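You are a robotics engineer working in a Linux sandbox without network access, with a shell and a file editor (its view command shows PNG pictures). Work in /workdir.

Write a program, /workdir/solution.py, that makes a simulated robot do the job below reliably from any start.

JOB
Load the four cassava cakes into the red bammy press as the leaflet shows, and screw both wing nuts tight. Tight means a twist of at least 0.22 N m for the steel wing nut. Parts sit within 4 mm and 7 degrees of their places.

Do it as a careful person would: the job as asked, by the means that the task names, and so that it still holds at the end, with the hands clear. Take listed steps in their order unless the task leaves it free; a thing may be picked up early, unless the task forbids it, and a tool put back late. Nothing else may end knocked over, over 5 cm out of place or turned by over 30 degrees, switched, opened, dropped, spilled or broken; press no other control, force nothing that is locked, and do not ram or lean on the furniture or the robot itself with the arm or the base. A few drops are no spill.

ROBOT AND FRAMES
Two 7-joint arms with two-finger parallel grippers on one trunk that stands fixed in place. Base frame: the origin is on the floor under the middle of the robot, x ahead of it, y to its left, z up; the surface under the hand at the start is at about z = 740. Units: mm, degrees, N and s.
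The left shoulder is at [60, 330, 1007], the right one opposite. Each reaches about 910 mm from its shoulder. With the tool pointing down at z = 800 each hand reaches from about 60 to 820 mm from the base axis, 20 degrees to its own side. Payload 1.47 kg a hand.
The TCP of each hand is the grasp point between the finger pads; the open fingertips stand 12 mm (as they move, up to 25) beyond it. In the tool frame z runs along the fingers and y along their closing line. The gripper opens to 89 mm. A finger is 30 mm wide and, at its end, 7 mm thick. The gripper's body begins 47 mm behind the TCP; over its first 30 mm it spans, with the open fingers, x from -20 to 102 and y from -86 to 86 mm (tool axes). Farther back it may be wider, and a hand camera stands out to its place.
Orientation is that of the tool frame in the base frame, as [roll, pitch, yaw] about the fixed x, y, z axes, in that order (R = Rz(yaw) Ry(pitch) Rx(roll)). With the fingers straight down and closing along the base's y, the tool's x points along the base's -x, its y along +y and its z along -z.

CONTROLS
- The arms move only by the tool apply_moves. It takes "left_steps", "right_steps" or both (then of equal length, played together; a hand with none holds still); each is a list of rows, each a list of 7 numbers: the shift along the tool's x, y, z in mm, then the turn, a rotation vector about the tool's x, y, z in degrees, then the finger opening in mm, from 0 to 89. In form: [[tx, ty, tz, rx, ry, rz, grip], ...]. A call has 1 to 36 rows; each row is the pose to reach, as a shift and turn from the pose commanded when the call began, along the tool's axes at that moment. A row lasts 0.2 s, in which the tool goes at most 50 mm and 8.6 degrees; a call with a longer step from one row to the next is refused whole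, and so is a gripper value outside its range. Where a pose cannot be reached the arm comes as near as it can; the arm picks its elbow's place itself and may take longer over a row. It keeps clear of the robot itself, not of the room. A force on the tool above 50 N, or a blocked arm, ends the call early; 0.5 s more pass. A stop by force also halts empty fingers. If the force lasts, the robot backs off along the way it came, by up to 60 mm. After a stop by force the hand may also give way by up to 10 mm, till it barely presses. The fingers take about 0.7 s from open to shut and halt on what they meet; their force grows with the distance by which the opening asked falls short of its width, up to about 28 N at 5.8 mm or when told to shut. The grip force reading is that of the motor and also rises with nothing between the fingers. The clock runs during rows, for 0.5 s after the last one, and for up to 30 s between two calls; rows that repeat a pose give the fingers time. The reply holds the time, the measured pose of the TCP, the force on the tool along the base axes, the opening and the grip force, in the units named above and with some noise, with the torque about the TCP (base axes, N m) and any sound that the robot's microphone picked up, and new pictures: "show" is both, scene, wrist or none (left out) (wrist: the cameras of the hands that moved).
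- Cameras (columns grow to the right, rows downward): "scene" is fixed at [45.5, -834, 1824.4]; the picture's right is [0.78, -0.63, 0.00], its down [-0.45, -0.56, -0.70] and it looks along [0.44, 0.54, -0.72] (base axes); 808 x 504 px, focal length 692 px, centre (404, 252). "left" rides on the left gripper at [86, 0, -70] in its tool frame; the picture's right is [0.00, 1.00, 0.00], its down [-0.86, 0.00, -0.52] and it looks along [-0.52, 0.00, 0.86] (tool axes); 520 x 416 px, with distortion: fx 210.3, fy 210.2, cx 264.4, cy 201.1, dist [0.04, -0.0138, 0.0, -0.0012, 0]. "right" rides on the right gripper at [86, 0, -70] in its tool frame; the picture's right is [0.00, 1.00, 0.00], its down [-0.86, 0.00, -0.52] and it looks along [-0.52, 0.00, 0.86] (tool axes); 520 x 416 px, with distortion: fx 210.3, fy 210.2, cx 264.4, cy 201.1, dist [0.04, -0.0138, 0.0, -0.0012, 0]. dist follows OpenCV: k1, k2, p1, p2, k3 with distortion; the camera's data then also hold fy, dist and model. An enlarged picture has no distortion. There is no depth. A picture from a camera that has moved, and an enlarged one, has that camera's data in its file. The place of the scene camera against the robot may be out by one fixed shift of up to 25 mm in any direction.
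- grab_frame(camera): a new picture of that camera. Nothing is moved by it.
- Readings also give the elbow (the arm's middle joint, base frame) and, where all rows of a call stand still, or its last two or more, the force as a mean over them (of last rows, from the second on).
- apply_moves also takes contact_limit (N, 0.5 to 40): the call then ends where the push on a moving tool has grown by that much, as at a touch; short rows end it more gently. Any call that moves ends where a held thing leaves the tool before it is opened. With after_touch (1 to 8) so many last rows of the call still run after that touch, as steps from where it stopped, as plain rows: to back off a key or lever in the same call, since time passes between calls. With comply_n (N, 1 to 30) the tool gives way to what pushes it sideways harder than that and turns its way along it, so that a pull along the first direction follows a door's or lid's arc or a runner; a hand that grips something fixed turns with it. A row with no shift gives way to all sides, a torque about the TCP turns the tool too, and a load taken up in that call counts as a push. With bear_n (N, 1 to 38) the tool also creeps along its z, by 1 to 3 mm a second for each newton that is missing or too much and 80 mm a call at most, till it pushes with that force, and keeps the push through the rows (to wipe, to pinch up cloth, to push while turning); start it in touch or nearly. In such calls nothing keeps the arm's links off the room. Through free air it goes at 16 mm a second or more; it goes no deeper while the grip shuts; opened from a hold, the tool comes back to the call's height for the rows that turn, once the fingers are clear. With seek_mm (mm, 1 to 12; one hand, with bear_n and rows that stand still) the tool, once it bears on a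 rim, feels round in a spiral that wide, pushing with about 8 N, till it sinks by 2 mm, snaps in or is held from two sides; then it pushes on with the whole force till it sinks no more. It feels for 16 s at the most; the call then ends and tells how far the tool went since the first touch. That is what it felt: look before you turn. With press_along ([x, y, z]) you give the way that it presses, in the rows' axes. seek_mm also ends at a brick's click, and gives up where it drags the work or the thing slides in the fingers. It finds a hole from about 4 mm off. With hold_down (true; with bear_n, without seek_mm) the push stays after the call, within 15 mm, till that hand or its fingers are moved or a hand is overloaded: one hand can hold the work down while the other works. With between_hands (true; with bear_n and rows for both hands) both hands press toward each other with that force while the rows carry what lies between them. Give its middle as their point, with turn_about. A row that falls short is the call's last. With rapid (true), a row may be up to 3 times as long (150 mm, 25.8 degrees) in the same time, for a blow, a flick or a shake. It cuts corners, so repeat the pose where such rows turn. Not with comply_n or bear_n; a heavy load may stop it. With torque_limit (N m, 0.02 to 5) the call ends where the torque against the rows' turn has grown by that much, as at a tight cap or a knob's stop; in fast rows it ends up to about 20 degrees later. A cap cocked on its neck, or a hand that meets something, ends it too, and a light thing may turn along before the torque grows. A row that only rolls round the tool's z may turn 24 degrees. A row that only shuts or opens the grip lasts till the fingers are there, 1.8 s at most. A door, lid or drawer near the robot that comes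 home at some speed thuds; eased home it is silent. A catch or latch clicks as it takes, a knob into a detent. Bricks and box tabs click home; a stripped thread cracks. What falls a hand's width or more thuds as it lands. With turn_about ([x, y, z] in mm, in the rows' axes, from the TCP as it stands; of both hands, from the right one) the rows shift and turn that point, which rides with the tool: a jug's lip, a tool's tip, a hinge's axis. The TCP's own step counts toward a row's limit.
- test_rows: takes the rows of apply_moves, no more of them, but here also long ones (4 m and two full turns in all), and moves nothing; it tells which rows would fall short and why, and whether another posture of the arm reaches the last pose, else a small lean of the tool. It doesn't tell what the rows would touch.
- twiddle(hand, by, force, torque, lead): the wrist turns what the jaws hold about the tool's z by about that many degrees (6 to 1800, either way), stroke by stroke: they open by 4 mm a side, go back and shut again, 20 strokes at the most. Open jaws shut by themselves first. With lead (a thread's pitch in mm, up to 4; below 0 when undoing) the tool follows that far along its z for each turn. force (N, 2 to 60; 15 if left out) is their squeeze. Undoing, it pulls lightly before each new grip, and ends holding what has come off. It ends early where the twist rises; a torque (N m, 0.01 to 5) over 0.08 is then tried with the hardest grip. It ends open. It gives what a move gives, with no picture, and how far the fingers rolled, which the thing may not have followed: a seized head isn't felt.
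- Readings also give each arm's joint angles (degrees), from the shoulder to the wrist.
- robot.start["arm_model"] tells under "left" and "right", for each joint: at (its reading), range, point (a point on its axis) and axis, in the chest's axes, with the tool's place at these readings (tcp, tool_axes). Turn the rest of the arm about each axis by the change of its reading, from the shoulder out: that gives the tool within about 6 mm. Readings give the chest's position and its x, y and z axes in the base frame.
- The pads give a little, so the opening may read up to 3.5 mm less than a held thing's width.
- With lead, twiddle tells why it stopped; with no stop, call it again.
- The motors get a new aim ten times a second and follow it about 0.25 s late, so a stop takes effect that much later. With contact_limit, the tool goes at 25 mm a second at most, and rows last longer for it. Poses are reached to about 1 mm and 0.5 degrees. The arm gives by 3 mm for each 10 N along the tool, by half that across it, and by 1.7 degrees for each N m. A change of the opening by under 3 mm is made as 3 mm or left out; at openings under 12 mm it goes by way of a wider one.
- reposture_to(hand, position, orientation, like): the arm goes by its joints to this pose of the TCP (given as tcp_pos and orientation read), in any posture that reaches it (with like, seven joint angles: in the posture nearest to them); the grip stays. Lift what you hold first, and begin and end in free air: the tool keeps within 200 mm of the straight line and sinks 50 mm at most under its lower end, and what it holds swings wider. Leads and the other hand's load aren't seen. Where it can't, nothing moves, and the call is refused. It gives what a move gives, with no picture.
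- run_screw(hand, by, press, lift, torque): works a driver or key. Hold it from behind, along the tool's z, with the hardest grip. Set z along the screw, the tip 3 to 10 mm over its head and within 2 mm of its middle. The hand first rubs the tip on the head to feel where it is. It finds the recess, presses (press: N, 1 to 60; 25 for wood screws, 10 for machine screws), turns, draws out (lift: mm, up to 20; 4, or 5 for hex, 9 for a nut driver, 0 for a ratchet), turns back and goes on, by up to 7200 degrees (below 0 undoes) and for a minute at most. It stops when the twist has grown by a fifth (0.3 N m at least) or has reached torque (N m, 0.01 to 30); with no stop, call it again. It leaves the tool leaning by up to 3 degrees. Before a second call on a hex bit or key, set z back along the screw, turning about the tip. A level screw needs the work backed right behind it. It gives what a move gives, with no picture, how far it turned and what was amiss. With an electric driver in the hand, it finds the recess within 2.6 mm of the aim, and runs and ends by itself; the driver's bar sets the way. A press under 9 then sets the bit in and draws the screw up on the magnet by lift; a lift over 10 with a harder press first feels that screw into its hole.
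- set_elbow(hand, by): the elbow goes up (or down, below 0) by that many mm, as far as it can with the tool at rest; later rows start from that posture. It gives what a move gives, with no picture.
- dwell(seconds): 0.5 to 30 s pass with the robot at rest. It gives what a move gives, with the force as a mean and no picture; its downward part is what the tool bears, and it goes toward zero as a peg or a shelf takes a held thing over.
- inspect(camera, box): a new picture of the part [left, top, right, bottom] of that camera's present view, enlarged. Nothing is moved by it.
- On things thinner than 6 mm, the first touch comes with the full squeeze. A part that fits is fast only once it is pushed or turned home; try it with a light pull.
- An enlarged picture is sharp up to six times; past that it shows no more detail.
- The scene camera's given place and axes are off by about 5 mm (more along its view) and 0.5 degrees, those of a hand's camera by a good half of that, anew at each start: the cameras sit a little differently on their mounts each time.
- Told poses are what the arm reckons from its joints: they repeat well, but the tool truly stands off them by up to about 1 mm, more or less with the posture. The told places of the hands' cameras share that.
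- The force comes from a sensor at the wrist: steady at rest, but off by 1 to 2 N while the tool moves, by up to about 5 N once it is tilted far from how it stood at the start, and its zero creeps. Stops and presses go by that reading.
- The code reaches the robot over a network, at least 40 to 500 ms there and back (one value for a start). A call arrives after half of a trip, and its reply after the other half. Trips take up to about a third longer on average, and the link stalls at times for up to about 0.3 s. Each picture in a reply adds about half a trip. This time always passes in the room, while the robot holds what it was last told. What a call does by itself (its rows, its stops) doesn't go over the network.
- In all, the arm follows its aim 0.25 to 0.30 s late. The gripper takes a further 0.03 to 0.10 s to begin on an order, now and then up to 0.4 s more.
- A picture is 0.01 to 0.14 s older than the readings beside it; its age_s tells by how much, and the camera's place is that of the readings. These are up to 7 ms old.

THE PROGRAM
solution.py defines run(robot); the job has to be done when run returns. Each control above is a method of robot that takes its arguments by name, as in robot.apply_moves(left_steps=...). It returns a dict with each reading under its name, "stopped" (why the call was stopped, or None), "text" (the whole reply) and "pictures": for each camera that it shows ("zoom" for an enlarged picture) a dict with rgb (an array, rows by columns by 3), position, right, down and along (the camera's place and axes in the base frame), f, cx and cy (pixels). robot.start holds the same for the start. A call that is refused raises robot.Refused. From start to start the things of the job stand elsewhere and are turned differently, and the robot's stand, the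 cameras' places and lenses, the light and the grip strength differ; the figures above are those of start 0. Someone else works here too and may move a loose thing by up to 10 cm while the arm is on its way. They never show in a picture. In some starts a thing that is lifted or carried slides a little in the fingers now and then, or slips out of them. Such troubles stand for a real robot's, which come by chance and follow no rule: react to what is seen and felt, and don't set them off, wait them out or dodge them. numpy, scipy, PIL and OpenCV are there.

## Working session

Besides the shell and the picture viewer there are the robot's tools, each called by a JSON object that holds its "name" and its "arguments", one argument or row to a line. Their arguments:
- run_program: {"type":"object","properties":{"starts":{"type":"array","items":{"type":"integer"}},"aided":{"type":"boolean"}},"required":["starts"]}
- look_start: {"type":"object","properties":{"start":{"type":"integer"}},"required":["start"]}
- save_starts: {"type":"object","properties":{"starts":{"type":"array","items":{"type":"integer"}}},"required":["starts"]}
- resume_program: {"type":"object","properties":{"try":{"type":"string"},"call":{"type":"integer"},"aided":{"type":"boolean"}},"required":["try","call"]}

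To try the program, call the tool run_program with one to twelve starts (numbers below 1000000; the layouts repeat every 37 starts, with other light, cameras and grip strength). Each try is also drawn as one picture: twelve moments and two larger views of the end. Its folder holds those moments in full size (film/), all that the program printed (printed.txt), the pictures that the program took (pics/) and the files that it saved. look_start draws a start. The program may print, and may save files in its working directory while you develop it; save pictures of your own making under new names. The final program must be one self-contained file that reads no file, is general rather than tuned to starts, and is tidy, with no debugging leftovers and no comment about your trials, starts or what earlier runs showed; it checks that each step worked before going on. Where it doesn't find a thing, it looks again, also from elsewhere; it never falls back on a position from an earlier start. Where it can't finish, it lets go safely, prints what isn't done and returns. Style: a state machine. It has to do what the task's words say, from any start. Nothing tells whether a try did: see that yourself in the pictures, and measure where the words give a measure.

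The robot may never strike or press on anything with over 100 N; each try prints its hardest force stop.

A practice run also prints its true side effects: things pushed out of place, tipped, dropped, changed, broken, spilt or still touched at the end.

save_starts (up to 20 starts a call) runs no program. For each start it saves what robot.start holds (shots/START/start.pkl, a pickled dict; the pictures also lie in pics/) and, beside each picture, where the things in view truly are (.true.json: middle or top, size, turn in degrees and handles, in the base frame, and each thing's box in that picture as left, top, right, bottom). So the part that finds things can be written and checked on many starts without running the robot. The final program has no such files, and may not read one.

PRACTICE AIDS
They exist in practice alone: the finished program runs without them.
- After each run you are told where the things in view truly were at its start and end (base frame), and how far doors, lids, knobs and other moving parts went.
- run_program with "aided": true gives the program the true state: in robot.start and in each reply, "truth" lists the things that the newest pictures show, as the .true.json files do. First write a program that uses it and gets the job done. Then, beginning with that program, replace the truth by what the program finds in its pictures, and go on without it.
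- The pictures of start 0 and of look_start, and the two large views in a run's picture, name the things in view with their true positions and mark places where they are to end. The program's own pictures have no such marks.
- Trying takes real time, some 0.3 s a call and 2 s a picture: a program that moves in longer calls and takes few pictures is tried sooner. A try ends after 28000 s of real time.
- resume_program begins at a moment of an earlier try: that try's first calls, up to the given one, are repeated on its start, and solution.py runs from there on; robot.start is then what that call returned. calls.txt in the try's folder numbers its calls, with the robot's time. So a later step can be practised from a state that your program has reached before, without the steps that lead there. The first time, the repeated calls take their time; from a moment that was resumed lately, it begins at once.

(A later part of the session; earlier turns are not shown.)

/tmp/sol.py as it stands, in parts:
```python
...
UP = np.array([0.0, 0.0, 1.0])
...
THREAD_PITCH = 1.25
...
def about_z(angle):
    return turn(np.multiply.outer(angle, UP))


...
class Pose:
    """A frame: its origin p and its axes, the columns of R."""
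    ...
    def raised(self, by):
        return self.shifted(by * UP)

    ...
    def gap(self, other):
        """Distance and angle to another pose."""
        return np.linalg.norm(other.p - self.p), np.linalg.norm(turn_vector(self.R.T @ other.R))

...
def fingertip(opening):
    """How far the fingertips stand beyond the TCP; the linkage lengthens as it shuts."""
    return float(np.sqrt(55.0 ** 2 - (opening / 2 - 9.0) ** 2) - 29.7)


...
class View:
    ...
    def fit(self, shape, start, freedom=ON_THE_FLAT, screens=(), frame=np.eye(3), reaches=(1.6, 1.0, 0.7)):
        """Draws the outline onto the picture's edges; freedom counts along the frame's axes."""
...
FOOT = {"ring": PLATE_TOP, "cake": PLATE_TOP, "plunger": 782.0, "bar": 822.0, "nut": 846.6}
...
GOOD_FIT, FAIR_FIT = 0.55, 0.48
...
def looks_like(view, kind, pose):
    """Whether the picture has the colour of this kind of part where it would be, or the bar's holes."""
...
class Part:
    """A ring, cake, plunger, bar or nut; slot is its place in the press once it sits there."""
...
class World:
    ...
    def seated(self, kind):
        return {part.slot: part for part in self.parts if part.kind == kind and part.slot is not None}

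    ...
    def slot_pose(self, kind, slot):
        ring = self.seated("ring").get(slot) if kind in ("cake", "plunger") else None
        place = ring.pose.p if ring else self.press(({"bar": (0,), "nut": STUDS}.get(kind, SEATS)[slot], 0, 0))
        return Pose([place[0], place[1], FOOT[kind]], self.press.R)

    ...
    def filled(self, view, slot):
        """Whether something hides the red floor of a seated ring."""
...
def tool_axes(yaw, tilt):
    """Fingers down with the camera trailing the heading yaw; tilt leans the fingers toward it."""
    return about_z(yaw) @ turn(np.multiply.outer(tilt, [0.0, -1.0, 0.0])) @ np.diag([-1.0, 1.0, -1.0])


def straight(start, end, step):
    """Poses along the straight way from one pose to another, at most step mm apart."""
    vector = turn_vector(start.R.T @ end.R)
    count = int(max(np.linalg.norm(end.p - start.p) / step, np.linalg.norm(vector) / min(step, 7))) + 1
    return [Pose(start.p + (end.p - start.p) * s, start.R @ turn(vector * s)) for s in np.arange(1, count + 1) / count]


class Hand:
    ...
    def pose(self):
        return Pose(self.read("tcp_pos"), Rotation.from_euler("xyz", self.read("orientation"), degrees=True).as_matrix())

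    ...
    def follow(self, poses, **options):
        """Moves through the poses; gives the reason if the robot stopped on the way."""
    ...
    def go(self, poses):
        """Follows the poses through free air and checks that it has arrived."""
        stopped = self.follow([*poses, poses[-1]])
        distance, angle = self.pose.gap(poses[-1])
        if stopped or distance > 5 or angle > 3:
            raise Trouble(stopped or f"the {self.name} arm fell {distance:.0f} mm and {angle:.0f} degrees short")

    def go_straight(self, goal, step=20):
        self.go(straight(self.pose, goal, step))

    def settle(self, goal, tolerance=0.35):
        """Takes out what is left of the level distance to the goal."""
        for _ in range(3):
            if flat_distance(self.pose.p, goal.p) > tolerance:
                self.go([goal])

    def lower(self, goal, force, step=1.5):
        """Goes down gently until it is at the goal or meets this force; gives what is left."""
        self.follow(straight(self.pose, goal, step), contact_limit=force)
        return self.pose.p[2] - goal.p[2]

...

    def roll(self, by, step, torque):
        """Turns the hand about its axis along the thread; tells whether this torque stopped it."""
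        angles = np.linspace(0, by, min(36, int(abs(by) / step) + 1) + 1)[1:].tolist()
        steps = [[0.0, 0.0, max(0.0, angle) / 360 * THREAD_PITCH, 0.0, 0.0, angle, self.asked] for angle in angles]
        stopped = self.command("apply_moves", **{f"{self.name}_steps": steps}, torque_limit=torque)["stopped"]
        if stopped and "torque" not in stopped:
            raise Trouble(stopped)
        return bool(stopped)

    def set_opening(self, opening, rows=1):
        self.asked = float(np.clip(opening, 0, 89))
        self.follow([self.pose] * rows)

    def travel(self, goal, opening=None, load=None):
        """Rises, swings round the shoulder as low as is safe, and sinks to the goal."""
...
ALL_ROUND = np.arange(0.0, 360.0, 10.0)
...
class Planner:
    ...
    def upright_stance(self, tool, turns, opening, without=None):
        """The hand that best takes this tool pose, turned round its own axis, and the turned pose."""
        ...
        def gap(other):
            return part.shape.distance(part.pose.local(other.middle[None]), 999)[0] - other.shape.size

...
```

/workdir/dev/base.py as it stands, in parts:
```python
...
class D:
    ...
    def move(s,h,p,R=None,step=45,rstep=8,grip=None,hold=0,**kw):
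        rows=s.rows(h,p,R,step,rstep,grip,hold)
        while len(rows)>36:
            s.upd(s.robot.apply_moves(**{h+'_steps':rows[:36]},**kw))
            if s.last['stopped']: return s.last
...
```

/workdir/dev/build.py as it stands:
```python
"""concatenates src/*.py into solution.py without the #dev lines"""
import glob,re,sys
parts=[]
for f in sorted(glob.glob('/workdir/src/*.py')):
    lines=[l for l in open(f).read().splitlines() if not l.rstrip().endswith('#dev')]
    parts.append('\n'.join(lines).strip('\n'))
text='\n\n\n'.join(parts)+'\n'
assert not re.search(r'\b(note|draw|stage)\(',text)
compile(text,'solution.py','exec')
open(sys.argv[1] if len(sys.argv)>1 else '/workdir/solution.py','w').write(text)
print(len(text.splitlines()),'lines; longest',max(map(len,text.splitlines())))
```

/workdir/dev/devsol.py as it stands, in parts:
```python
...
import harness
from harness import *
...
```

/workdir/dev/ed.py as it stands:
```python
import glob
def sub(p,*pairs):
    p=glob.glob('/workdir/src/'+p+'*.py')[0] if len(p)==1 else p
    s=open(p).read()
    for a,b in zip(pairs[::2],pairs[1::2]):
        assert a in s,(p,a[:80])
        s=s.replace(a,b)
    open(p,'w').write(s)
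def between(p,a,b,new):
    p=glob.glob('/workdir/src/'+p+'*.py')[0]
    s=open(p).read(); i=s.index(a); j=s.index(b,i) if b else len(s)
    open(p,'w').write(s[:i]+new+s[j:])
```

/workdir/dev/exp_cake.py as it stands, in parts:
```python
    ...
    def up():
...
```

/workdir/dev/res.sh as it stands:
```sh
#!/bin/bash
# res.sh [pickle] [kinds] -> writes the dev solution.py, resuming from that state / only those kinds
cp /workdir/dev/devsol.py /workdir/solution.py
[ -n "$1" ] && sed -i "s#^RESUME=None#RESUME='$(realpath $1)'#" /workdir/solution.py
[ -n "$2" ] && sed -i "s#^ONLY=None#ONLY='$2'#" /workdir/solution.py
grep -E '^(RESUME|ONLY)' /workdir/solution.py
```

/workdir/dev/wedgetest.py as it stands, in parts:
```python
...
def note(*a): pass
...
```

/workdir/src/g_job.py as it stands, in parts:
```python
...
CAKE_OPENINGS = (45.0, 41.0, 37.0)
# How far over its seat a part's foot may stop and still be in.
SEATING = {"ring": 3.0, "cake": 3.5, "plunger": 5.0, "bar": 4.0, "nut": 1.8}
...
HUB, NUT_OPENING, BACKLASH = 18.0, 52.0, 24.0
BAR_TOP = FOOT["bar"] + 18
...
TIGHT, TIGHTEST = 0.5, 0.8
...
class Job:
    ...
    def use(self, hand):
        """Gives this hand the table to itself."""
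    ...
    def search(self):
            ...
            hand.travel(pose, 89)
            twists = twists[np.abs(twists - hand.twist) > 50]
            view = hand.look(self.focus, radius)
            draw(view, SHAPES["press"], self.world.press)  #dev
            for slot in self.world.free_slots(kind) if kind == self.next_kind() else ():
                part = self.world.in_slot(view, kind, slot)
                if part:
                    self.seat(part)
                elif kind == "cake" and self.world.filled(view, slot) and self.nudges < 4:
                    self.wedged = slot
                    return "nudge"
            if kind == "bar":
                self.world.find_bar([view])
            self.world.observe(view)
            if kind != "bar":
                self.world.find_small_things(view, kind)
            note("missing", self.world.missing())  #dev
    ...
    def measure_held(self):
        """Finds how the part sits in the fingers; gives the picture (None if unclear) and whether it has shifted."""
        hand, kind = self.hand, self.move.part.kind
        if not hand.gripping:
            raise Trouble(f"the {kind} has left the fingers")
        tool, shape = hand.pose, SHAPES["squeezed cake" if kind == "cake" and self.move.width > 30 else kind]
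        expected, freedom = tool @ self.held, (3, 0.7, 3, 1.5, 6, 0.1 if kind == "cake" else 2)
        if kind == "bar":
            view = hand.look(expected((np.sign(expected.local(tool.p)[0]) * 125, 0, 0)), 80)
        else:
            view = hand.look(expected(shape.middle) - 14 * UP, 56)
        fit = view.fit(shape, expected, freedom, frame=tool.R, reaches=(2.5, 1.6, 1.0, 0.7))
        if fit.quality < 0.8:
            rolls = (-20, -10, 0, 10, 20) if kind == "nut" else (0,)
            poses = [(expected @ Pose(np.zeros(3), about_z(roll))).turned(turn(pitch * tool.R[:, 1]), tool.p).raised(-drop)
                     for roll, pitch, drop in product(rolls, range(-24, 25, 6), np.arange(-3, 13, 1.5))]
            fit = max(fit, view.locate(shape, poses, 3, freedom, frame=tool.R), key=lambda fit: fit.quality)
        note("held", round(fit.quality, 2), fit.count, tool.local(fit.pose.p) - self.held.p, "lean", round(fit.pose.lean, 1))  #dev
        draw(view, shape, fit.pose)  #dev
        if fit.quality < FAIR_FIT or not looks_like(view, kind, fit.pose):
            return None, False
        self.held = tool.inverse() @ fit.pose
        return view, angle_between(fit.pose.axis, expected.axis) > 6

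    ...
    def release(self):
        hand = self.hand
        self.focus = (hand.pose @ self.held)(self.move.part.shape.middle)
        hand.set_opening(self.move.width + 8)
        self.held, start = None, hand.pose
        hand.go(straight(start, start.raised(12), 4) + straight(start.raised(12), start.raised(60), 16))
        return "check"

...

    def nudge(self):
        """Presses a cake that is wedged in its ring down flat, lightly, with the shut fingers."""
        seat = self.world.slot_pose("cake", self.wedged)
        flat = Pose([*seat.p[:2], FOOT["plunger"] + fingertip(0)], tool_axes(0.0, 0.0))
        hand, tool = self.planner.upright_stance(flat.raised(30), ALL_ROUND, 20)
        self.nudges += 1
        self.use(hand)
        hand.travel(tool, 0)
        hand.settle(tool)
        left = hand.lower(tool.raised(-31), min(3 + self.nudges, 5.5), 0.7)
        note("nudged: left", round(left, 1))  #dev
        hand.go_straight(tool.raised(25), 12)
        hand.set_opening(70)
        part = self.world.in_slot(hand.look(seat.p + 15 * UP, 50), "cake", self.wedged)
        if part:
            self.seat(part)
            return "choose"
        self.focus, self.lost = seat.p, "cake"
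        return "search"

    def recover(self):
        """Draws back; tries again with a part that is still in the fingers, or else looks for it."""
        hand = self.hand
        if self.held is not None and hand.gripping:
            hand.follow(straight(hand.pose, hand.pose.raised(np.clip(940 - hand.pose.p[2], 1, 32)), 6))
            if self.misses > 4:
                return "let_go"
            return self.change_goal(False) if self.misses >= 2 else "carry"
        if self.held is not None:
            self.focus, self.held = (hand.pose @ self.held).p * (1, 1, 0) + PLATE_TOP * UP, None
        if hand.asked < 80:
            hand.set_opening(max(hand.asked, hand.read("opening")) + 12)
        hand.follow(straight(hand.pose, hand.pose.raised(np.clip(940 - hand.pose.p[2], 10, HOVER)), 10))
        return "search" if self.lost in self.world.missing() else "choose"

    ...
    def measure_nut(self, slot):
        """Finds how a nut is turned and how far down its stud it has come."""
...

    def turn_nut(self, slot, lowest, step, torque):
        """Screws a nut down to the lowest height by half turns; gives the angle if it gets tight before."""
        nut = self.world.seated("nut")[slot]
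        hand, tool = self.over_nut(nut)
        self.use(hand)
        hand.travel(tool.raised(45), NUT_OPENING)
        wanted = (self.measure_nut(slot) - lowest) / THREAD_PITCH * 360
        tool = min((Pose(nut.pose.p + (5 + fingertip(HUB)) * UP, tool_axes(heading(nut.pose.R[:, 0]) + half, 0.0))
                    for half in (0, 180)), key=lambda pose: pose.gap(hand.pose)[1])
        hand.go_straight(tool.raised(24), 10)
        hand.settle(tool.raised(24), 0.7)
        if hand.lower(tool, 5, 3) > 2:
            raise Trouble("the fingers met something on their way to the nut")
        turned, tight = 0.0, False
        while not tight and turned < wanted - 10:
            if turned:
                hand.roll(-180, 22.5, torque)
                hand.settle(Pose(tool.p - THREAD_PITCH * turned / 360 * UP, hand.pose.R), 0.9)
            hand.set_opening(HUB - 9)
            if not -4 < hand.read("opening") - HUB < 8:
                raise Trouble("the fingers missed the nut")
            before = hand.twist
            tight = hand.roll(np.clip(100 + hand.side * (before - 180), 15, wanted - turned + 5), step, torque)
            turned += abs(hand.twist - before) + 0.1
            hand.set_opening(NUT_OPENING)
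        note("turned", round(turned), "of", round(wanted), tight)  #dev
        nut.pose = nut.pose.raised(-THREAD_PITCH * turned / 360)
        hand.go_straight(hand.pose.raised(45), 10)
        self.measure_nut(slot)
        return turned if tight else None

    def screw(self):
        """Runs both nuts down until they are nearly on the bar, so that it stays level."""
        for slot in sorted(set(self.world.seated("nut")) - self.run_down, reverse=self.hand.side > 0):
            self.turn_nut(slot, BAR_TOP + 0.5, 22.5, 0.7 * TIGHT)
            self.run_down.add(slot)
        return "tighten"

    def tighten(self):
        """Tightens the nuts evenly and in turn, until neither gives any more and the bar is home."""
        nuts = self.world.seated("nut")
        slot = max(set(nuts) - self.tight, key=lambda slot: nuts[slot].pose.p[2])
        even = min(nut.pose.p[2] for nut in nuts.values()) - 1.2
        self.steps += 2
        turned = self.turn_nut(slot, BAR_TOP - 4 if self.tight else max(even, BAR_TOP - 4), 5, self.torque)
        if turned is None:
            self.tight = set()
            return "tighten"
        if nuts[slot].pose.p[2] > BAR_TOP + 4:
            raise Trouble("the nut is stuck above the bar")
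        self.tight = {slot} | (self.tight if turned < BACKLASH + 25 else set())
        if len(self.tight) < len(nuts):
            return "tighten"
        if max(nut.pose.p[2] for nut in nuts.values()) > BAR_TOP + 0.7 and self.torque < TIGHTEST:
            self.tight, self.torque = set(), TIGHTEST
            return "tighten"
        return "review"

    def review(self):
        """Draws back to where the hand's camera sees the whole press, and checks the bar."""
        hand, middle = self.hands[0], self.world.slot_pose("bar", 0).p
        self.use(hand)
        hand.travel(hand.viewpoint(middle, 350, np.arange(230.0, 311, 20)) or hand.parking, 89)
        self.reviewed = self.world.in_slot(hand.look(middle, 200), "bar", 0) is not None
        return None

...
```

```bash
cd /workdir; grep -E "^\[(228|230)\] # held" runs/028_start124/log.txt
cat > /tmp/e1.py <<'P'
import sys; sys.path.insert(0,'/workdir/dev')
from ed import *
sub('g','''        hand.set_opening(self.move.width + 8)
        self.held, start''','''        for gap in (2, 8) if self.move.part.kind == "cake" else (8,):
            hand.set_opening(self.move.width + gap)
        self.held, start''')
between('g','    def nudge(self):','    def recover(self):','''    def nudge(self):
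        """Feels with the shut fingers how high a cake lies in its ring, and rubs a wedged one flat."""
        seat = self.world.slot_pose("cake", self.wedged)
        flat = FOOT["plunger"] + fingertip(0)
        hand, over = self.planner.upright_stance(Pose([*seat.p[:2], flat + 42], tool_axes(0.0, 0.0)), ALL_ROUND, 20)
        self.focus, self.lost = seat.p, "cake"
        self.nudges += 1
        self.use(hand)
        hand.travel(over, 0)
        hand.settle(over)
        for force in (3.0, 3.5, 4.0, 4.0, None):
            hand.lower(over.raised(-49), 2, 0.7)
            height = hand.pose.p[2] - flat
            note("nudged: height", round(height, 1))  #dev
            if not force or not CAKE_FLAT[1] < height < CAKE_ON_RIM:
                break
            hand.rub(Pose([*over.p[:2], hand.pose.p[2]], over.R), force)
            hand.go_straight(Pose([*over.p[:2], hand.pose.p[2] + 5], over.R), 3)
        hand.go_straight(over.raised(15), 12)
        hand.set_opening(70)
        if CAKE_FLAT[0] < height <= CAKE_FLAT[1]:
            self.seat(Part("cake", seat, slot=self.wedged))
            return "choose"
        return None if self.nudges >= NUDGES and CAKE_FLAT[1] < height < CAKE_ON_RIM else "search"

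''')
sub('g','self.world.filled(view, slot) and self.nudges < 4:','self.world.filled(view, slot) and self.nudges < NUDGES:',
'''# How far over its seat a part's foot''','''# Heights of a cake's top over where it should be: the range of a flat one, and the least of one on the rim.
CAKE_FLAT, CAKE_ON_RIM, NUDGES = (-4.5, 2.5), 28.0, 3
# How far over its seat a part's foot''',
'if fit.quality < FAIR_FIT or not looks_like(view, kind, fit.pose):','if fit.quality < (FAIR_FIT if looks_like(view, kind, fit.pose) else 0.7):')
sub('e','''    def roll(self, by''','''    def rub(self, pose, force):
        """Bears down with this force and twists the fingers to and fro."""
        angles = np.r_[8:48:8, 48:-48:-8, -48:1:8].astype(float)
        self.follow([pose.turned(about_z(angle), pose.p) for angle in angles], bear_n=force)

    def roll(self, by''',
'''        stopped = self.follow([*poses, poses[-1]])
        distance, angle = self.pose.gap(poses[-1])
        if stopped or distance > 5 or angle > 3:''','''        goal = poses[-1]
        stopped = self.follow([*poses, goal])
        if not stopped and 3 < self.pose.gap(goal)[0] < 20:
            stopped = self.follow([*straight(self.pose, goal, 10), goal])
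        distance, angle = self.pose.gap(goal)
        if stopped or distance > 7 or angle > 3:''')
sub('g','''    def turn_nut(self, slot, lowest, step, torque):
        """Screws a nut down to the lowest height by half turns; gives the angle if it gets tight before."""''',
'''    def turn_nut(self, slot, height, step, torque, way=1):
        """Screws a nut down (way 1) or up (-1) to this height by half turns; gives the angle if it gets tight before."""''',
'wanted = (self.measure_nut(slot) - lowest) / THREAD_PITCH * 360','wanted = way * (self.measure_nut(slot) - height) / THREAD_PITCH * 360',
'''                hand.roll(-180, 22.5, torque)
                hand.settle(Pose(tool.p - THREAD_PITCH * turned / 360 * UP, hand.pose.R), 0.9)''',
'''                hand.roll(-180 * way, 22.5, torque)
                hand.settle(Pose(tool.p - way * THREAD_PITCH * turned / 360 * UP, hand.pose.R), 0.9)''',
'tight = hand.roll(np.clip(100 + hand.side * (before - 180), 15, wanted - turned + 5), step, torque)',
'tight = hand.roll(way * np.clip(100 + way * hand.side * (before - 180), 15, wanted - turned + 5), step, torque)',
'nut.pose = nut.pose.raised(-THREAD_PITCH * turned / 360)','nut.pose = nut.pose.raised(-way * THREAD_PITCH * turned / 360)',
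'self.turn_nut(slot, BAR_TOP + 0.5, 22.5, 0.7 * TIGHT)','self.turn_nut(slot, BAR_TOP + 2.5, 22.5, 0.7 * TIGHT)')
between('g','    def tighten(self):','    def review(self):','''    def nut_heights(self):
        return {slot: nut.pose.p[2] for slot, nut in self.world.seated("nut").items()}

    def tighten(self):
        """Tightens the nuts evenly and in turn, until neither gives any more and the bar is home."""
        heights = self.nut_heights()
        slot = max(set(heights) - self.tight, key=heights.get)
        even = np.clip(min(heights.values()) - 0.7, BAR_TOP - 4, BAR_TOP + 0.2)
        self.steps += 1
        turned = self.turn_nut(slot, BAR_TOP - 4 if self.tight else even, 5, self.torque)
        if turned is None:
            self.tight = set()
            return "tighten"
        self.tight = {slot} | (self.tight if turned < BACKLASH + 25 else set())
        if len(self.tight) < len(heights):
            return "tighten"
        low, high = sorted(self.nut_heights().values())
        if high > BAR_TOP + 0.7 and self.torque < TIGHTEST:
            self.tight, self.torque = set(), TIGHTEST
            return "ease" if high - low > 2.5 else "tighten"
        self.tight = {slot for slot, height in self.nut_heights().items() if height < BAR_TOP + 3}
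        return "review"

    def ease(self):
        """Backs off a nut that has levered the far end of the bar up."""
        heights = self.nut_heights()
        self.turn_nut(min(heights, key=heights.get), BAR_TOP + 0.5, 10, 2 * TIGHTEST, way=-1)
        return "tighten"

''')
P
python /tmp/e1.py; python dev/build.py /tmp/sol.py; dev/res.sh; sed -n '/def turn_nut/,/def review/p' src/g_job.py | head -30
```

```text
[228] # held 0.93 104 [-1.11  0.1   0.71] lean 1.3
[230] # held 0.98 104 [-1.16  0.73  1.32] lean 2.8
1954 lines; longest 133
RESUME=None
ONLY=None
    def turn_nut(self, slot, height, step, torque, way=1):
        """Screws a nut down (way 1) or up (-1) to this height by half turns; gives the angle if it gets tight before."""
        nut = self.world.seated("nut")[slot]
        hand, tool = self.over_nut(nut)
        self.use(hand)
        hand.travel(tool.raised(45), NUT_OPENING)
        wanted = way * (self.measure_nut(slot) - height) / THREAD_PITCH * 360
        tool = min((Pose(nut.pose.p + (5 + fingertip(HUB)) * UP, tool_axes(heading(nut.pose.R[:, 0]) + half, 0.0))
                    for half in (0, 180)), key=lambda pose: pose.gap(hand.pose)[1])
        hand.go_straight(tool.raised(24), 10)
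        hand.settle(tool.raised(24), 0.7)
        if hand.lower(tool, 5, 3) > 2:
            raise Trouble("the fingers met something on their way to the nut")
        turned, tight = 0.0, False
        while not tight and turned < wanted - 10:
            if turned:
                hand.roll(-180 * way, 22.5, torque)
                hand.settle(Pose(tool.p - way * THREAD_PITCH * turned / 360 * UP, hand.pose.R), 0.9)
            hand.set_opening(HUB - 9)
            if not -4 < hand.read("opening") - HUB < 8:
                raise Trouble("the fingers missed the nut")
            before = hand.twist
            tight = hand.roll(way * np.clip(100 + way * hand.side * (before - 180), 15, wanted - turned + 5), step, torque)
            turned += abs(hand.twist - before) + 0.1
            hand.set_opening(NUT_OPENING)
        note("turned", round(turned), "of", round(wanted), tight)  #dev
        nut.pose = nut.pose.raised(-way * THREAD_PITCH * turned / 360)
        hand.go_straight(hand.pose.raised(45), 10)
        self.measure_nut(slot)
        return turned if tight else None
```

```bash
cd /workdir; dev/res.sh; cat >> solution.py <<'P'
_run=run
def run(robot):
    k=int(abs(robot.start['right_tcp_pos'][0])*10)%3; print('hook',k)
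    if k==0:
        def screw(self):
            order=sorted(set(self.world.seated("nut")) - self.run_down, reverse=self.hand.side > 0)
            for slot,h in zip(order,(-1.8,4.5)):
                self.turn_nut(slot, BAR_TOP + h, 22.5, 0.7 * TIGHT); self.run_down.add(slot)
            if order: self.tight={order[0]}; self.turn_nut(order[0],BAR_TOP-3,5,0.5)
            return "tighten"
        Job.screw=screw
    if k==1:
        old=Job.check
        def check(self):
            if self.move.part.kind=='cake' and self.move.slot in (0,3): self.wedged=self.move.slot; return 'nudge'
            return old(self)
        Job.check=check
    _run(robot)
P
```

```text
RESUME=None
ONLY=None
```

{"name": "run_program", "arguments": {
  "starts": [129,113,124,125,152,79,148,154,157,160,164,165],
  "aided": true
}}

```text
start 129: the program ran to its end; ended at 1024 s after 521 calls; force stops 0; side effects: none; picture: runs/031_start129/film.png
truly, at the start (base frame, mm): press ring middle [466.0, 146.0, 758.0], turned 145.0 degrees; cassava cake middle [531.0, -504.0, 755.0], turned -72.0 degrees; wooden plunger middle [634.0, 148.0, 760.0], turned 153.0 degrees; press ring middle [585.0, 25.0, 758.0], turned -99.0 degrees; cassava cake middle [555.0, -581.0, 755.0], turned -72.0 degrees; wooden plunger middle [700.0, -94.0, 760.0], turned -70.0 degrees; press ring middle [733.0, 14.0, 758.0], turned -43.0 degrees; cassava cake middle [607.0, -480.0, 755.0], turned -72.0 degrees; wooden plunger middle [669.0, -182.0, 760.0], turned -86.0 degrees; press ring middle [762.0, 111.0, 758.0], turned 3.0 degrees; cassava cake middle [631.0, -556.0, 755.0], turned -72.0 degrees; wooden plunger middle [689.0, -341.0, 760.0], turned -78.0 degrees; press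 bar middle [406.0, -250.0, 749.0], turned -87.0 degrees; steel wing nut middle [489.0, -67.0, 749.0], turned -31.0 degrees; steel wing nut middle [734.0, -418.0, 751.0], turned -61.0 degrees
truly, at the end (base frame, mm): press ring middle [592.0, -244.0, 778.0], turned 105.0 degrees; wooden plunger middle [593.0, -113.0, 802.0], turned 133.0 degrees; press ring middle [593.0, -179.0, 778.0], turned -117.0 degrees; wooden plunger middle [594.0, -310.0, 802.0], turned -90.0 degrees; press ring middle [594.0, -311.0, 778.0], turned -103.0 degrees; wooden plunger middle [593.0, -179.0, 802.0], turned -85.0 degrees; press ring middle [593.0, -113.0, 778.0], turned -36.0 degrees; wooden plunger middle [591.0, -244.0, 802.0], turned -68.0 degrees; press bar middle [594.0, -212.0, 832.0], turned -90.0 degrees; steel wing nut middle [593.0, -59.0, 855.0], turned -134.0 degrees; steel wing nut middle [593.0, -365.0, 850.0], turned 21.0 degrees; leaflet middle [892.0, -206.0, 873.0], turned -91.0 degrees
hook 0
Step 'carry' did not work out: stopped in row 9 (right hand): the held thing left the tool; the commanded pose is now the measured one
Step 'fetch' did not work out: the fingers met something on their way to the ring
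The press is loaded and both nuts are tight.
real 1018 937 calls 521

start 113: the program ran to its end; ended at 1248 s after 612 calls; force stops 0; side effects: none; picture: runs/031_start113/film.png
truly, at the start (base frame, mm): press ring middle [418.0, 189.0, 758.0], turned -44.0 degrees; cassava cake middle [559.0, -435.0, 755.0], turned -118.0 degrees; wooden plunger middle [686.0, 30.0, 760.0], turned -91.0 degrees; press ring middle [502.0, 79.0, 758.0], turned -72.0 degrees; cassava cake middle [522.0, -506.0, 755.0], turned -118.0 degrees; wooden plunger middle [744.0, 117.0, 760.0], turned -21.0 degrees; press ring middle [573.0, 273.0, 758.0], turned -170.0 degrees; cassava cake middle [630.0, -473.0, 755.0], turned -118.0 degrees; wooden plunger middle [740.0, -115.0, 760.0], turned -59.0 degrees; press ring middle [681.0, 169.0, 758.0], turned 145.0 degrees; cassava cake middle [593.0, -544.0, 755.0], turned -118.0 degrees; wooden plunger middle [709.0, -287.0, 760.0], turned -95.0 degrees; press bar middle [429.0, -227.0, 749.0], turned 86.0 degrees; steel wing nut middle [759.0, 192.0, 749.0], turned -41.0 degrees; steel wing nut middle [674.0, -346.0, 751.0], turned -72.0 degrees
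truly, at the end (base frame, mm): press ring middle [592.0, -174.0, 778.0], turned 162.0 degrees; cassava cake middle [593.0, -43.0, 771.0], turned -89.0 degrees; wooden plunger middle [592.0, -44.0, 802.0], turned -99.0 degrees; press ring middle [593.0, -240.0, 778.0], turned -102.0 degrees; wooden plunger middle [593.0, -107.0, 802.0], turned -131.0 degrees; press ring middle [593.0, -108.0, 778.0], turned -171.0 degrees; cassava cake middle [593.0, -173.0, 771.0], turned -83.0 degrees; wooden plunger middle [591.0, -174.0, 802.0], turned -60.0 degrees; press ring middle [592.0, -44.0, 778.0], turned 123.0 degrees; wooden plunger middle [593.0, -240.0, 802.0], turned -92.0 degrees; press bar middle [593.0, -140.0, 831.0], turned 90.0 degrees; steel wing nut middle [593.0, 12.0, 851.0], turned -140.0 degrees; steel wing nut middle [593.0, -294.0, 851.0], turned -61.0 degrees; leaflet middle [892.0, -141.0, 873.0], turned -90.0 degrees
hook 0
Step 'carry' did not work out: stopped in row 7 (right hand): the held thing left the tool; the commanded pose is now the measured one
Step 'carry' did not work out: stopped in row 5 (left hand): the held thing left the tool; the commanded pose is now the measured one
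Step 'carry' did not work out: stopped in row 29 (left hand): the held thing left the tool; the commanded pose is now the measured one
Step 'fetch' did not work out: the fingers met something on their way to the plunger
The press is loaded and both nuts are tight.
real 1246 1127 calls 612

start 124: the program ran to its end; ended at 942 s after 455 calls; force stops 0; side effects: none; picture: runs/031_start124/film.png
truly, at the start (base frame, mm): press ring middle [553.0, 128.0, 758.0], turned 90.0 degrees; cassava cake middle [695.0, -472.0, 755.0], turned -73.0 degrees; wooden plunger middle [764.0, 28.0, 760.0], turned 131.0 degrees; press ring middle [707.0, 274.0, 758.0], turned 65.0 degrees; cassava cake middle [718.0, -549.0, 755.0], turned -73.0 degrees; wooden plunger middle [748.0, 179.0, 760.0], turned 32.0 degrees; press ring middle [611.0, 208.0, 758.0], turned 18.0 degrees; cassava cake middle [771.0, -449.0, 755.0], turned -73.0 degrees; wooden plunger middle [781.0, -100.0, 760.0], turned -74.0 degrees; press ring middle [677.0, 69.0, 758.0], turned 77.0 degrees; cassava cake middle [795.0, -525.0, 755.0], turned -73.0 degrees; wooden plunger middle [743.0, -236.0, 760.0], turned -112.0 degrees; press bar middle [532.0, -153.0, 749.0], turned -89.0 degrees; steel wing nut middle [854.0, 146.0, 749.0], turned 38.0 degrees; steel wing nut middle [779.0, -326.0, 751.0], turned -90.0 degrees
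truly, at the end (base frame, mm): press ring middle [664.0, -174.0, 778.0], turned 61.0 degrees; cassava cake middle [665.0, -41.0, 771.0], turned -29.0 degrees; wooden plunger middle [665.0, -109.0, 802.0], turned 119.0 degrees; press ring middle [665.0, -42.0, 778.0], turned 45.0 degrees; wooden plunger middle [665.0, -43.0, 802.0], turned 11.0 degrees; press ring middle [663.0, -241.0, 778.0], turned -75.0 degrees; cassava cake middle [665.0, -173.0, 771.0], turned -51.0 degrees; wooden plunger middle [664.0, -174.0, 802.0], turned -84.0 degrees; press ring middle [664.0, -109.0, 778.0], turned 87.0 degrees; cassava cake middle [665.0, -108.0, 771.0], turned -42.0 degrees; wooden plunger middle [663.0, -240.0, 802.0], turned -112.0 degrees; press bar middle [664.0, -142.0, 831.0], turned -90.0 degrees; steel wing nut middle [664.0, 12.0, 852.0], turned 34.0 degrees; steel wing nut middle [664.0, -294.0, 851.0], turned -81.0 degrees; leaflet middle [961.0, -139.0, 873.0], turned -90.0 degrees
hook 2
The press is loaded and both nuts are tight.
real 957 859 calls 455

start 125: the program ran to its end; ended at 1043 s after 488 calls; force stops 0; side effects: none; picture: runs/031_start125/film.png
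truly, at the start (base frame, mm): press ring middle [713.0, 216.0, 758.0], turned -165.0 degrees; cassava cake middle [570.0, -549.0, 755.0], turned -73.0 degrees; wooden plunger middle [536.0, 49.0, 760.0], turned 29.0 degrees; press ring middle [402.0, 27.0, 758.0], turned 123.0 degrees; cassava cake middle [593.0, -625.0, 755.0], turned -73.0 degrees; wooden plunger middle [667.0, -91.0, 760.0], turned -104.0 degrees; press ring middle [554.0, 149.0, 758.0], turned -126.0 degrees; cassava cake middle [647.0, -526.0, 755.0], turned -73.0 degrees; wooden plunger middle [700.0, -243.0, 760.0], turned -60.0 degrees; press ring middle [702.0, 23.0, 758.0], turned -84.0 degrees; cassava cake middle [670.0, -602.0, 755.0], turned -73.0 degrees; wooden plunger middle [676.0, -334.0, 760.0], turned -121.0 degrees; press bar middle [439.0, -228.0, 749.0], turned 65.0 degrees; steel wing nut middle [768.0, 100.0, 749.0], turned 128.0 degrees; steel wing nut middle [495.0, -471.0, 749.0], turned -128.0 degrees
truly, at the end (base frame, mm): press ring middle [592.0, -112.0, 778.0], turned 165.0 degrees; wooden plunger middle [592.0, -311.0, 802.0], turned -11.0 degrees; press ring middle [593.0, -179.0, 778.0], turned 93.0 degrees; wooden plunger middle [592.0, -179.0, 802.0], turned -113.0 degrees; press ring middle [593.0, -246.0, 778.0], turned -166.0 degrees; wooden plunger middle [592.0, -245.0, 802.0], turned -59.0 degrees; press ring middle [592.0, -311.0, 778.0], turned -145.0 degrees; wooden plunger middle [592.0, -111.0, 802.0], turned -110.0 degrees; press bar middle [593.0, -212.0, 831.0], turned 90.0 degrees; steel wing nut middle [593.0, -59.0, 851.0], turned -40.0 degrees; steel wing nut middle [593.0, -365.0, 852.0], turned 67.0 degrees; leaflet middle [892.0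, -212.0, 873.0], turned -90.0 degrees
hook 2
Step 'fetch' did not work out: the fingers missed the cake
Step 'fetch' did not work out: the fingers missed the nut
The press is loaded and both nuts are tight.
real 1001 910 calls 488

start 152: the program ran to its end; ended at 1153 s after 498 calls; force stops 0; side effects: none; picture: runs/031_start152/film.png
truly, at the start (base frame, mm): press ring middle [674.0, 148.0, 758.0], turned -150.0 degrees; cassava cake middle [614.0, -441.0, 755.0], turned -106.0 degrees; wooden plunger middle [703.0, -32.0, 760.0], turned -105.0 degrees; press ring middle [597.0, 107.0, 758.0], turned 2.0 degrees; cassava cake middle [592.0, -518.0, 755.0], turned -106.0 degrees; wooden plunger middle [791.0, 86.0, 760.0], turned -172.0 degrees; press ring middle [756.0, 187.0, 758.0], turned 34.0 degrees; cassava cake middle [691.0, -463.0, 755.0], turned -106.0 degrees; wooden plunger middle [535.0, -327.0, 760.0], turned 44.0 degrees; press ring middle [658.0, 42.0, 758.0], turned -111.0 degrees; cassava cake middle [669.0, -540.0, 755.0], turned -106.0 degrees; wooden plunger middle [439.0, -351.0, 760.0], turned 64.0 degrees; press bar middle [482.0, -95.0, 749.0], turned -88.0 degrees; steel wing nut middle [540.0, 183.0, 749.0], turned -160.0 degrees; steel wing nut middle [752.0, -376.0, 751.0], turned -67.0 degrees
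truly, at the end (base frame, mm): press ring middle [629.0, -78.0, 778.0], turned -169.0 degrees; wooden plunger middle [628.0, -211.0, 802.0], turned -114.0 degrees; press ring middle [629.0, -275.0, 778.0], turned -37.0 degrees; wooden plunger middle [629.0, -144.0, 802.0], turned 168.0 degrees; press ring middle [629.0, -144.0, 778.0], turned 3.0 degrees; wooden plunger middle [630.0, -78.0, 802.0], turned 63.0 degrees; press ring middle [628.0, -210.0, 778.0], turned -132.0 degrees; wooden plunger middle [629.0, -273.0, 802.0], turned 74.0 degrees; press bar middle [629.0, -176.0, 832.0], turned -90.0 degrees; steel wing nut middle [628.0, -24.0, 855.0], turned 80.0 degrees; steel wing nut middle [628.0, -330.0, 850.0], turned 122.0 degrees; leaflet middle [927.0, -177.0, 873.0], turned -90.0 degrees; blue enamel tray middle [641.0, -491.0, 746.0], turned -106.0 degrees
hook 0
Step 'set_in' did not work out: the cake has left the fingers
The press is loaded and both nuts are tight.
real 1094 1016 calls 498

start 79: the program ran to its end; ended at 1182 s after 526 calls; force stops 0; side effects: none; picture: runs/031_start79/film.png
truly, at the start (base frame, mm): press ring middle [676.0, 221.0, 758.0], turned -105.0 degrees; cassava cake middle [627.0, -384.0, 755.0], turned -116.0 degrees; wooden plunger middle [627.0, 286.0, 760.0], turned -138.0 degrees; press ring middle [651.0, 88.0, 758.0], turned 52.0 degrees; cassava cake middle [593.0, -456.0, 755.0], turned -116.0 degrees; wooden plunger middle [775.0, 67.0, 760.0], turned -129.0 degrees; press ring middle [725.0, 125.0, 758.0], turned 136.0 degrees; cassava cake middle [700.0, -419.0, 755.0], turned -116.0 degrees; wooden plunger middle [759.0, -19.0, 760.0], turned -80.0 degrees; press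 ring middle [455.0, 233.0, 758.0], turned -39.0 degrees; cassava cake middle [665.0, -491.0, 755.0], turned -116.0 degrees; wooden plunger middle [735.0, -276.0, 760.0], turned -98.0 degrees; press bar middle [531.0, -95.0, 749.0], turned -88.0 degrees; steel wing nut middle [616.0, 165.0, 749.0], turned 62.0 degrees; steel wing nut middle [767.0, -342.0, 751.0], turned -91.0 degrees
truly, at the end (base frame, mm): press ring middle [663.0, -43.0, 778.0], turned -126.0 degrees; cassava cake middle [662.0, -43.0, 771.0], turned -83.0 degrees; wooden plunger middle [664.0, -43.0, 802.0], turned -168.0 degrees; press ring middle [665.0, -174.0, 778.0], turned 32.0 degrees; wooden plunger middle [663.0, -109.0, 802.0], turned -148.0 degrees; press ring middle [663.0, -109.0, 778.0], turned 117.0 degrees; cassava cake middle [665.0, -108.0, 771.0], turned -81.0 degrees; wooden plunger middle [664.0, -241.0, 802.0], turned -110.0 degrees; press ring middle [664.0, -241.0, 778.0], turned -88.0 degrees; wooden plunger middle [665.0, -174.0, 802.0], turned -89.0 degrees; press bar middle [663.0, -142.0, 832.0], turned -90.0 degrees; steel wing nut middle [664.0, 12.0, 850.0], turned -130.0 degrees; steel wing nut middle [664.0, -294.0, 855.0], turned -1.0 degrees; leaflet middle [962.0, -141.0, 873.0], turned -90.0 degrees
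hook 0
The press is loaded and both nuts are tight.
real 1126 1036 calls 526

start 148: the program ran to its end; ended at 1122 s after 515 calls; force stops 0; side effects: none; picture: runs/031_start148/film.png
truly, at the start (base frame, mm): press ring middle [602.0, 244.0, 758.0], turned 135.0 degrees; cassava cake middle [616.0, -384.0, 755.0], turned -90.0 degrees; wooden plunger middle [659.0, 132.0, 760.0], turned -44.0 degrees; press ring middle [437.0, 197.0, 758.0], turned -73.0 degrees; cassava cake middle [616.0, -464.0, 755.0], turned -90.0 degrees; wooden plunger middle [722.0, -33.0, 760.0], turned -78.0 degrees; press ring middle [707.0, 251.0, 758.0], turned 71.0 degrees; cassava cake middle [696.0, -384.0, 755.0], turned -90.0 degrees; wooden plunger middle [711.0, -121.0, 760.0], turned -113.0 degrees; press ring middle [498.0, 281.0, 758.0], turned -44.0 degrees; cassava cake middle [696.0, -464.0, 755.0], turned -90.0 degrees; wooden plunger middle [673.0, -193.0, 760.0], turned -79.0 degrees; press bar middle [467.0, -141.0, 749.0], turned -91.0 degrees; steel wing nut middle [728.0, 122.0, 751.0], turned -105.0 degrees; steel wing nut middle [708.0, -256.0, 751.0], turned -90.0 degrees
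truly, at the end (base frame, mm): press ring middle [593.0, 28.0, 778.0], turned 116.0 degrees; cassava cake middle [594.0, 28.0, 771.0], turned -55.0 degrees; wooden plunger middle [593.0, 28.0, 802.0], turned -54.0 degrees; press ring middle [593.0, -104.0, 778.0], turned -102.0 degrees; wooden plunger middle [592.0, -39.0, 802.0], turned -83.0 degrees; press ring middle [593.0, -169.0, 778.0], turned 61.0 degrees; cassava cake middle [593.0, -105.0, 771.0], turned -60.0 degrees; wooden plunger middle [594.0, -169.0, 802.0], turned -113.0 degrees; press ring middle [592.0, -38.0, 778.0], turned -75.0 degrees; wooden plunger middle [593.0, -103.0, 802.0], turned -70.0 degrees; press bar middle [594.0, -70.0, 831.0], turned -90.0 degrees; steel wing nut middle [593.0, 82.0, 851.0], turned -165.0 degrees; steel wing nut middle [593.0, -224.0, 851.0], turned -12.0 degrees; leaflet middle [892.0, -71.0, 873.0], turned -90.0 degrees
hook 2
Step 'carry' did not work out: stopped in row 5 (left hand): the held thing left the tool; the commanded pose is now the measured one
Step 'carry' did not work out: stopped in row 5 (left hand): the held thing left the tool; the commanded pose is now the measured one
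Step 'fetch' did not work out: the fingers missed the cake
Step 'fetch' did not work out: the fingers missed the cake
Step 'fetch' did not work out: the fingers missed the plunger
The press is loaded and both nuts are tight.
real 1105 984 calls 515

start 154: the program ran to its end; ended at 1061 s after 463 calls; force stops 0; side effects: none; picture: runs/031_start154/film.png
truly, at the start (base frame, mm): press ring middle [373.0, 29.0, 758.0], turned 83.0 degrees; cassava cake middle [620.0, -506.0, 755.0], turned -99.0 degrees; wooden plunger middle [821.0, 106.0, 760.0], turned 81.0 degrees; press ring middle [608.0, 23.0, 758.0], turned -157.0 degrees; cassava cake middle [607.0, -585.0, 755.0], turned -99.0 degrees; wooden plunger middle [664.0, -310.0, 760.0], turned -77.0 degrees; press ring middle [594.0, 246.0, 758.0], turned -137.0 degrees; cassava cake middle [699.0, -519.0, 755.0], turned -99.0 degrees; wooden plunger middle [714.0, -135.0, 760.0], turned -65.0 degrees; press ring middle [685.0, 68.0, 758.0], turned 16.0 degrees; cassava cake middle [686.0, -598.0, 755.0], turned -99.0 degrees; wooden plunger middle [677.0, -55.0, 760.0], turned -94.0 degrees; press bar middle [467.0, -306.0, 749.0], turned 111.0 degrees; steel wing nut middle [486.0, -147.0, 749.0], turned -169.0 degrees; steel wing nut middle [717.0, -405.0, 751.0], turned -93.0 degrees
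truly, at the end (base frame, mm): press ring middle [592.0, -244.0, 778.0], turned 55.0 degrees; cassava cake middle [593.0, -113.0, 771.0], turned -63.0 degrees; wooden plunger middle [591.0, -244.0, 802.0], turned 51.0 degrees; press ring middle [593.0, -311.0, 778.0], turned 174.0 degrees; wooden plunger middle [593.0, -113.0, 802.0], turned -58.0 degrees; press ring middle [593.0, -114.0, 778.0], turned -171.0 degrees; cassava cake middle [593.0, -312.0, 771.0], turned -78.0 degrees; wooden plunger middle [594.0, -312.0, 802.0], turned -86.0 degrees; press ring middle [594.0, -180.0, 778.0], turned -5.0 degrees; wooden plunger middle [595.0, -180.0, 802.0], turned -104.0 degrees; press bar middle [593.0, -213.0, 831.0], turned 90.0 degrees; steel wing nut middle [593.0, -59.0, 852.0], turned -151.0 degrees; steel wing nut middle [593.0, -365.0, 851.0], turned -39.0 degrees; leaflet middle [892.0, -212.0, 873.0], turned -90.0 degrees
hook 1
Step 'carry' did not work out: stopped in row 6 (right hand): the held thing left the tool; the commanded pose is now the measured one
The press is loaded and both nuts are tight.
real 1005 948 calls 463

start 157: the program ran to its end; ended at 1057 s after 491 calls; force stops 0; side effects: none; picture: runs/031_start157/film.png
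truly, at the start (base frame, mm): press ring middle [556.0, 304.0, 758.0], turned 85.0 degrees; cassava cake middle [576.0, -426.0, 755.0], turned -66.0 degrees; wooden plunger middle [508.0, 120.0, 760.0], turned -107.0 degrees; press ring middle [608.0, 234.0, 758.0], turned 50.0 degrees; cassava cake middle [609.0, -499.0, 755.0], turned -66.0 degrees; wooden plunger middle [726.0, -59.0, 760.0], turned -106.0 degrees; press ring middle [668.0, 298.0, 758.0], turned 38.0 degrees; cassava cake middle [649.0, -393.0, 755.0], turned -66.0 degrees; wooden plunger middle [520.0, -227.0, 760.0], turned 120.0 degrees; press ring middle [704.0, 78.0, 758.0], turned -157.0 degrees; cassava cake middle [682.0, -466.0, 755.0], turned -66.0 degrees; wooden plunger middle [704.0, -230.0, 760.0], turned -95.0 degrees; press bar middle [441.0, -100.0, 749.0], turned 74.0 degrees; steel wing nut middle [683.0, 210.0, 749.0], turned -55.0 degrees; steel wing nut middle [749.0, -318.0, 749.0], turned 107.0 degrees
truly, at the end (base frame, mm): press ring middle [629.0, -6.0, 778.0], turned 54.0 degrees; wooden plunger middle [630.0, -138.0, 802.0], turned -136.0 degrees; press ring middle [629.0, -205.0, 778.0], turned 50.0 degrees; cassava cake middle [629.0, -204.0, 771.0], turned -44.0 degrees; wooden plunger middle [629.0, -6.0, 802.0], turned -96.0 degrees; press ring middle [629.0, -138.0, 778.0], turned 8.0 degrees; cassava cake middle [631.0, -72.0, 771.0], turned -36.0 degrees; wooden plunger middle [630.0, -205.0, 802.0], turned 120.0 degrees; press ring middle [629.0, -72.0, 778.0], turned 173.0 degrees; wooden plunger middle [630.0, -72.0, 802.0], turned -74.0 degrees; press bar middle [628.0, -105.0, 831.0], turned 90.0 degrees; steel wing nut middle [628.0, 47.0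, 851.0], turned -109.0 degrees; steel wing nut middle [628.0, -259.0, 851.0], turned -136.0 degrees; leaflet middle [929.0, -90.0, 873.0], turned -91.0 degrees
hook 1
The press is loaded and both nuts are tight.
real 1046 960 calls 491

start 160: the program ran to its end; ended at 1127 s after 478 calls; force stops 0; side effects: none; picture: runs/031_start160/film.png
truly, at the start (base frame, mm): press ring middle [463.0, 174.0, 758.0], turned 41.0 degrees; cassava cake middle [529.0, -509.0, 755.0], turned -109.0 degrees; wooden plunger middle [664.0, -49.0, 760.0], turned -81.0 degrees; press ring middle [441.0, 62.0, 758.0], turned -56.0 degrees; cassava cake middle [504.0, -585.0, 755.0], turned -109.0 degrees; wooden plunger middle [675.0, -151.0, 760.0], turned -62.0 degrees; press ring middle [666.0, 145.0, 758.0], turned -111.0 degrees; cassava cake middle [605.0, -534.0, 755.0], turned -109.0 degrees; wooden plunger middle [721.0, -240.0, 760.0], turned -70.0 degrees; press ring middle [626.0, 40.0, 758.0], turned -43.0 degrees; cassava cake middle [579.0, -610.0, 755.0], turned -109.0 degrees; wooden plunger middle [669.0, -313.0, 760.0], turned -78.0 degrees; press bar middle [465.0, -233.0, 749.0], turned -100.0 degrees; steel wing nut middle [717.0, -4.0, 749.0], turned 65.0 degrees; steel wing nut middle [718.0, -396.0, 751.0], turned -82.0 degrees
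truly, at the end (base frame, mm): press ring middle [594.0, -245.0, 778.0], turned 1.0 degrees; cassava cake middle [592.0, -246.0, 771.0], turned -86.0 degrees; wooden plunger middle [594.0, -179.0, 802.0], turned -90.0 degrees; press ring middle [594.0, -179.0, 778.0], turned -87.0 degrees; wooden plunger middle [595.0, -312.0, 802.0], turned -72.0 degrees; press ring middle [594.0, -112.0, 778.0], turned -121.0 degrees; cassava cake middle [593.0, -178.0, 771.0], turned -73.0 degrees; wooden plunger middle [594.0, -245.0, 802.0], turned -70.0 degrees; press ring middle [594.0, -312.0, 778.0], turned -73.0 degrees; wooden plunger middle [594.0, -111.0, 802.0], turned -59.0 degrees; press bar middle [592.0, -212.0, 831.0], turned -90.0 degrees; steel wing nut middle [593.0, -365.0, 852.0], turned 101.0 degrees; steel wing nut middle [593.0, -59.0, 851.0], turned 162.0 degrees; leaflet middle [892.0, -212.0, 873.0], turned -90.0 degrees
hook 2
Step 'fetch' did not work out: the fingers missed the cake
The press is loaded and both nuts are tight.
real 1103 992 calls 478

start 164: the program ran to its end; ended at 1197 s after 572 calls; force stops 0; side effects: none; picture: runs/031_start164/film.png
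truly, at the start (base frame, mm): press ring middle [616.0, 221.0, 758.0], turned -129.0 degrees; cassava cake middle [539.0, -430.0, 755.0], turned -90.0 degrees; wooden plunger middle [716.0, 129.0, 760.0], turned -85.0 degrees; press ring middle [627.0, 102.0, 758.0], turned -137.0 degrees; cassava cake middle [539.0, -510.0, 755.0], turned -90.0 degrees; wooden plunger middle [758.0, -49.0, 760.0], turned -114.0 degrees; press ring middle [722.0, 269.0, 758.0], turned 44.0 degrees; cassava cake middle [619.0, -430.0, 755.0], turned -90.0 degrees; wooden plunger middle [741.0, -177.0, 760.0], turned -52.0 degrees; press ring middle [545.0, 167.0, 758.0], turned 44.0 degrees; cassava cake middle [619.0, -510.0, 755.0], turned -90.0 degrees; wooden plunger middle [778.0, -266.0, 760.0], turned -104.0 degrees; press bar middle [451.0, -42.0, 749.0], turned -101.0 degrees; steel wing nut middle [776.0, 64.0, 751.0], turned -115.0 degrees; steel wing nut middle [778.0, -409.0, 749.0], turned -83.0 degrees
truly, at the end (base frame, mm): press ring middle [663.0, -42.0, 778.0], turned -145.0 degrees; cassava cake middle [664.0, -240.0, 771.0], turned -70.0 degrees; wooden plunger middle [664.0, -42.0, 802.0], turned -96.0 degrees; press ring middle [663.0, -174.0, 778.0], turned -147.0 degrees; cassava cake middle [665.0, -175.0, 771.0], turned -55.0 degrees; wooden plunger middle [663.0, -239.0, 802.0], turned -135.0 degrees; press ring middle [663.0, -108.0, 778.0], turned 13.0 degrees; wooden plunger middle [663.0, -108.0, 802.0], turned -42.0 degrees; press ring middle [663.0, -240.0, 778.0], turned -16.0 degrees; wooden plunger middle [663.0, -173.0, 802.0], turned -96.0 degrees; press bar middle [664.0, -140.0, 831.0], turned -90.0 degrees; steel wing nut middle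 [664.0, 12.0, 851.0], turned 151.0 degrees; steel wing nut middle [664.0, -294.0, 851.0], turned -41.0 degrees; leaflet middle [962.0, -141.0, 873.0], turned -90.0 degrees
hook 0
Step 'carry' did not work out: stopped in row 2 (right hand): the held thing left the tool; the commanded pose is now the measured one
The press is loaded and both nuts are tight.
real 1307 1235 calls 572

start 165: the program ran to its end; ended at 1174 s after 511 calls; force stops 0; side effects: none; picture: runs/031_start165/film.png
truly, at the start (base frame, mm): press ring middle [710.0, 321.0, 758.0], turned 110.0 degrees; cassava cake middle [504.0, -376.0, 755.0], turned -124.0 degrees; wooden plunger middle [569.0, 94.0, 760.0], turned -120.0 degrees; press ring middle [655.0, 186.0, 758.0], turned -64.0 degrees; cassava cake middle [459.0, -442.0, 755.0], turned -124.0 degrees; wooden plunger middle [645.0, 68.0, 760.0], turned 145.0 degrees; press ring middle [748.0, 245.0, 758.0], turned 138.0 degrees; cassava cake middle [570.0, -420.0, 755.0], turned -124.0 degrees; wooden plunger middle [664.0, -202.0, 760.0], turned -102.0 degrees; press ring middle [452.0, 48.0, 758.0], turned 125.0 degrees; cassava cake middle [525.0, -487.0, 755.0], turned -124.0 degrees; wooden plunger middle [702.0, -261.0, 760.0], turned -91.0 degrees; press bar middle [412.0, -185.0, 749.0], turned -116.0 degrees; steel wing nut middle [507.0, 264.0, 749.0], turned -31.0 degrees; steel wing nut middle [685.0, -329.0, 749.0], turned 128.0 degrees; blue enamel tray middle [514.0, -431.0, 746.0], turned -124.0 degrees
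truly, at the end (base frame, mm): press ring middle [594.0, -174.0, 778.0], turned 62.0 degrees; wooden plunger middle [594.0, -241.0, 802.0], turned -150.0 degrees; press ring middle [592.0, -42.0, 778.0], turned -83.0 degrees; wooden plunger middle [593.0, -109.0, 802.0], turned 134.0 degrees; press ring middle [594.0, -109.0, 778.0], turned 108.0 degrees; wooden plunger middle [593.0, -41.0, 802.0], turned -82.0 degrees; press ring middle [593.0, -240.0, 778.0], turned 80.0 degrees; wooden plunger middle [595.0, -174.0, 802.0], turned -81.0 degrees; press bar middle [594.0, -142.0, 831.0], turned -90.0 degrees; steel wing nut middle [593.0, 12.0, 851.0], turned -128.0 degrees; steel wing nut middle [593.0, -294.0, 851.0], turned -147.0 degrees; leaflet middle [892.0, -141.0, 873.0], turned -90.0 degrees; blue enamel tray middle [514.0, -431.0, 746.0], turned -124.0 degrees
hook 1
Step 'fetch' did not work out: the fingers missed the ring
Step 'carry' did not work out: stopped in row 6 (left hand): the held thing left the tool; the commanded pose is now the measured one
Step 'carry' did not work out: stopped in row 5 (right hand): the held thing left the tool; the commanded pose is now the measured one
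The press is loaded and both nuts are tight.
real 1070 975 calls 511
```

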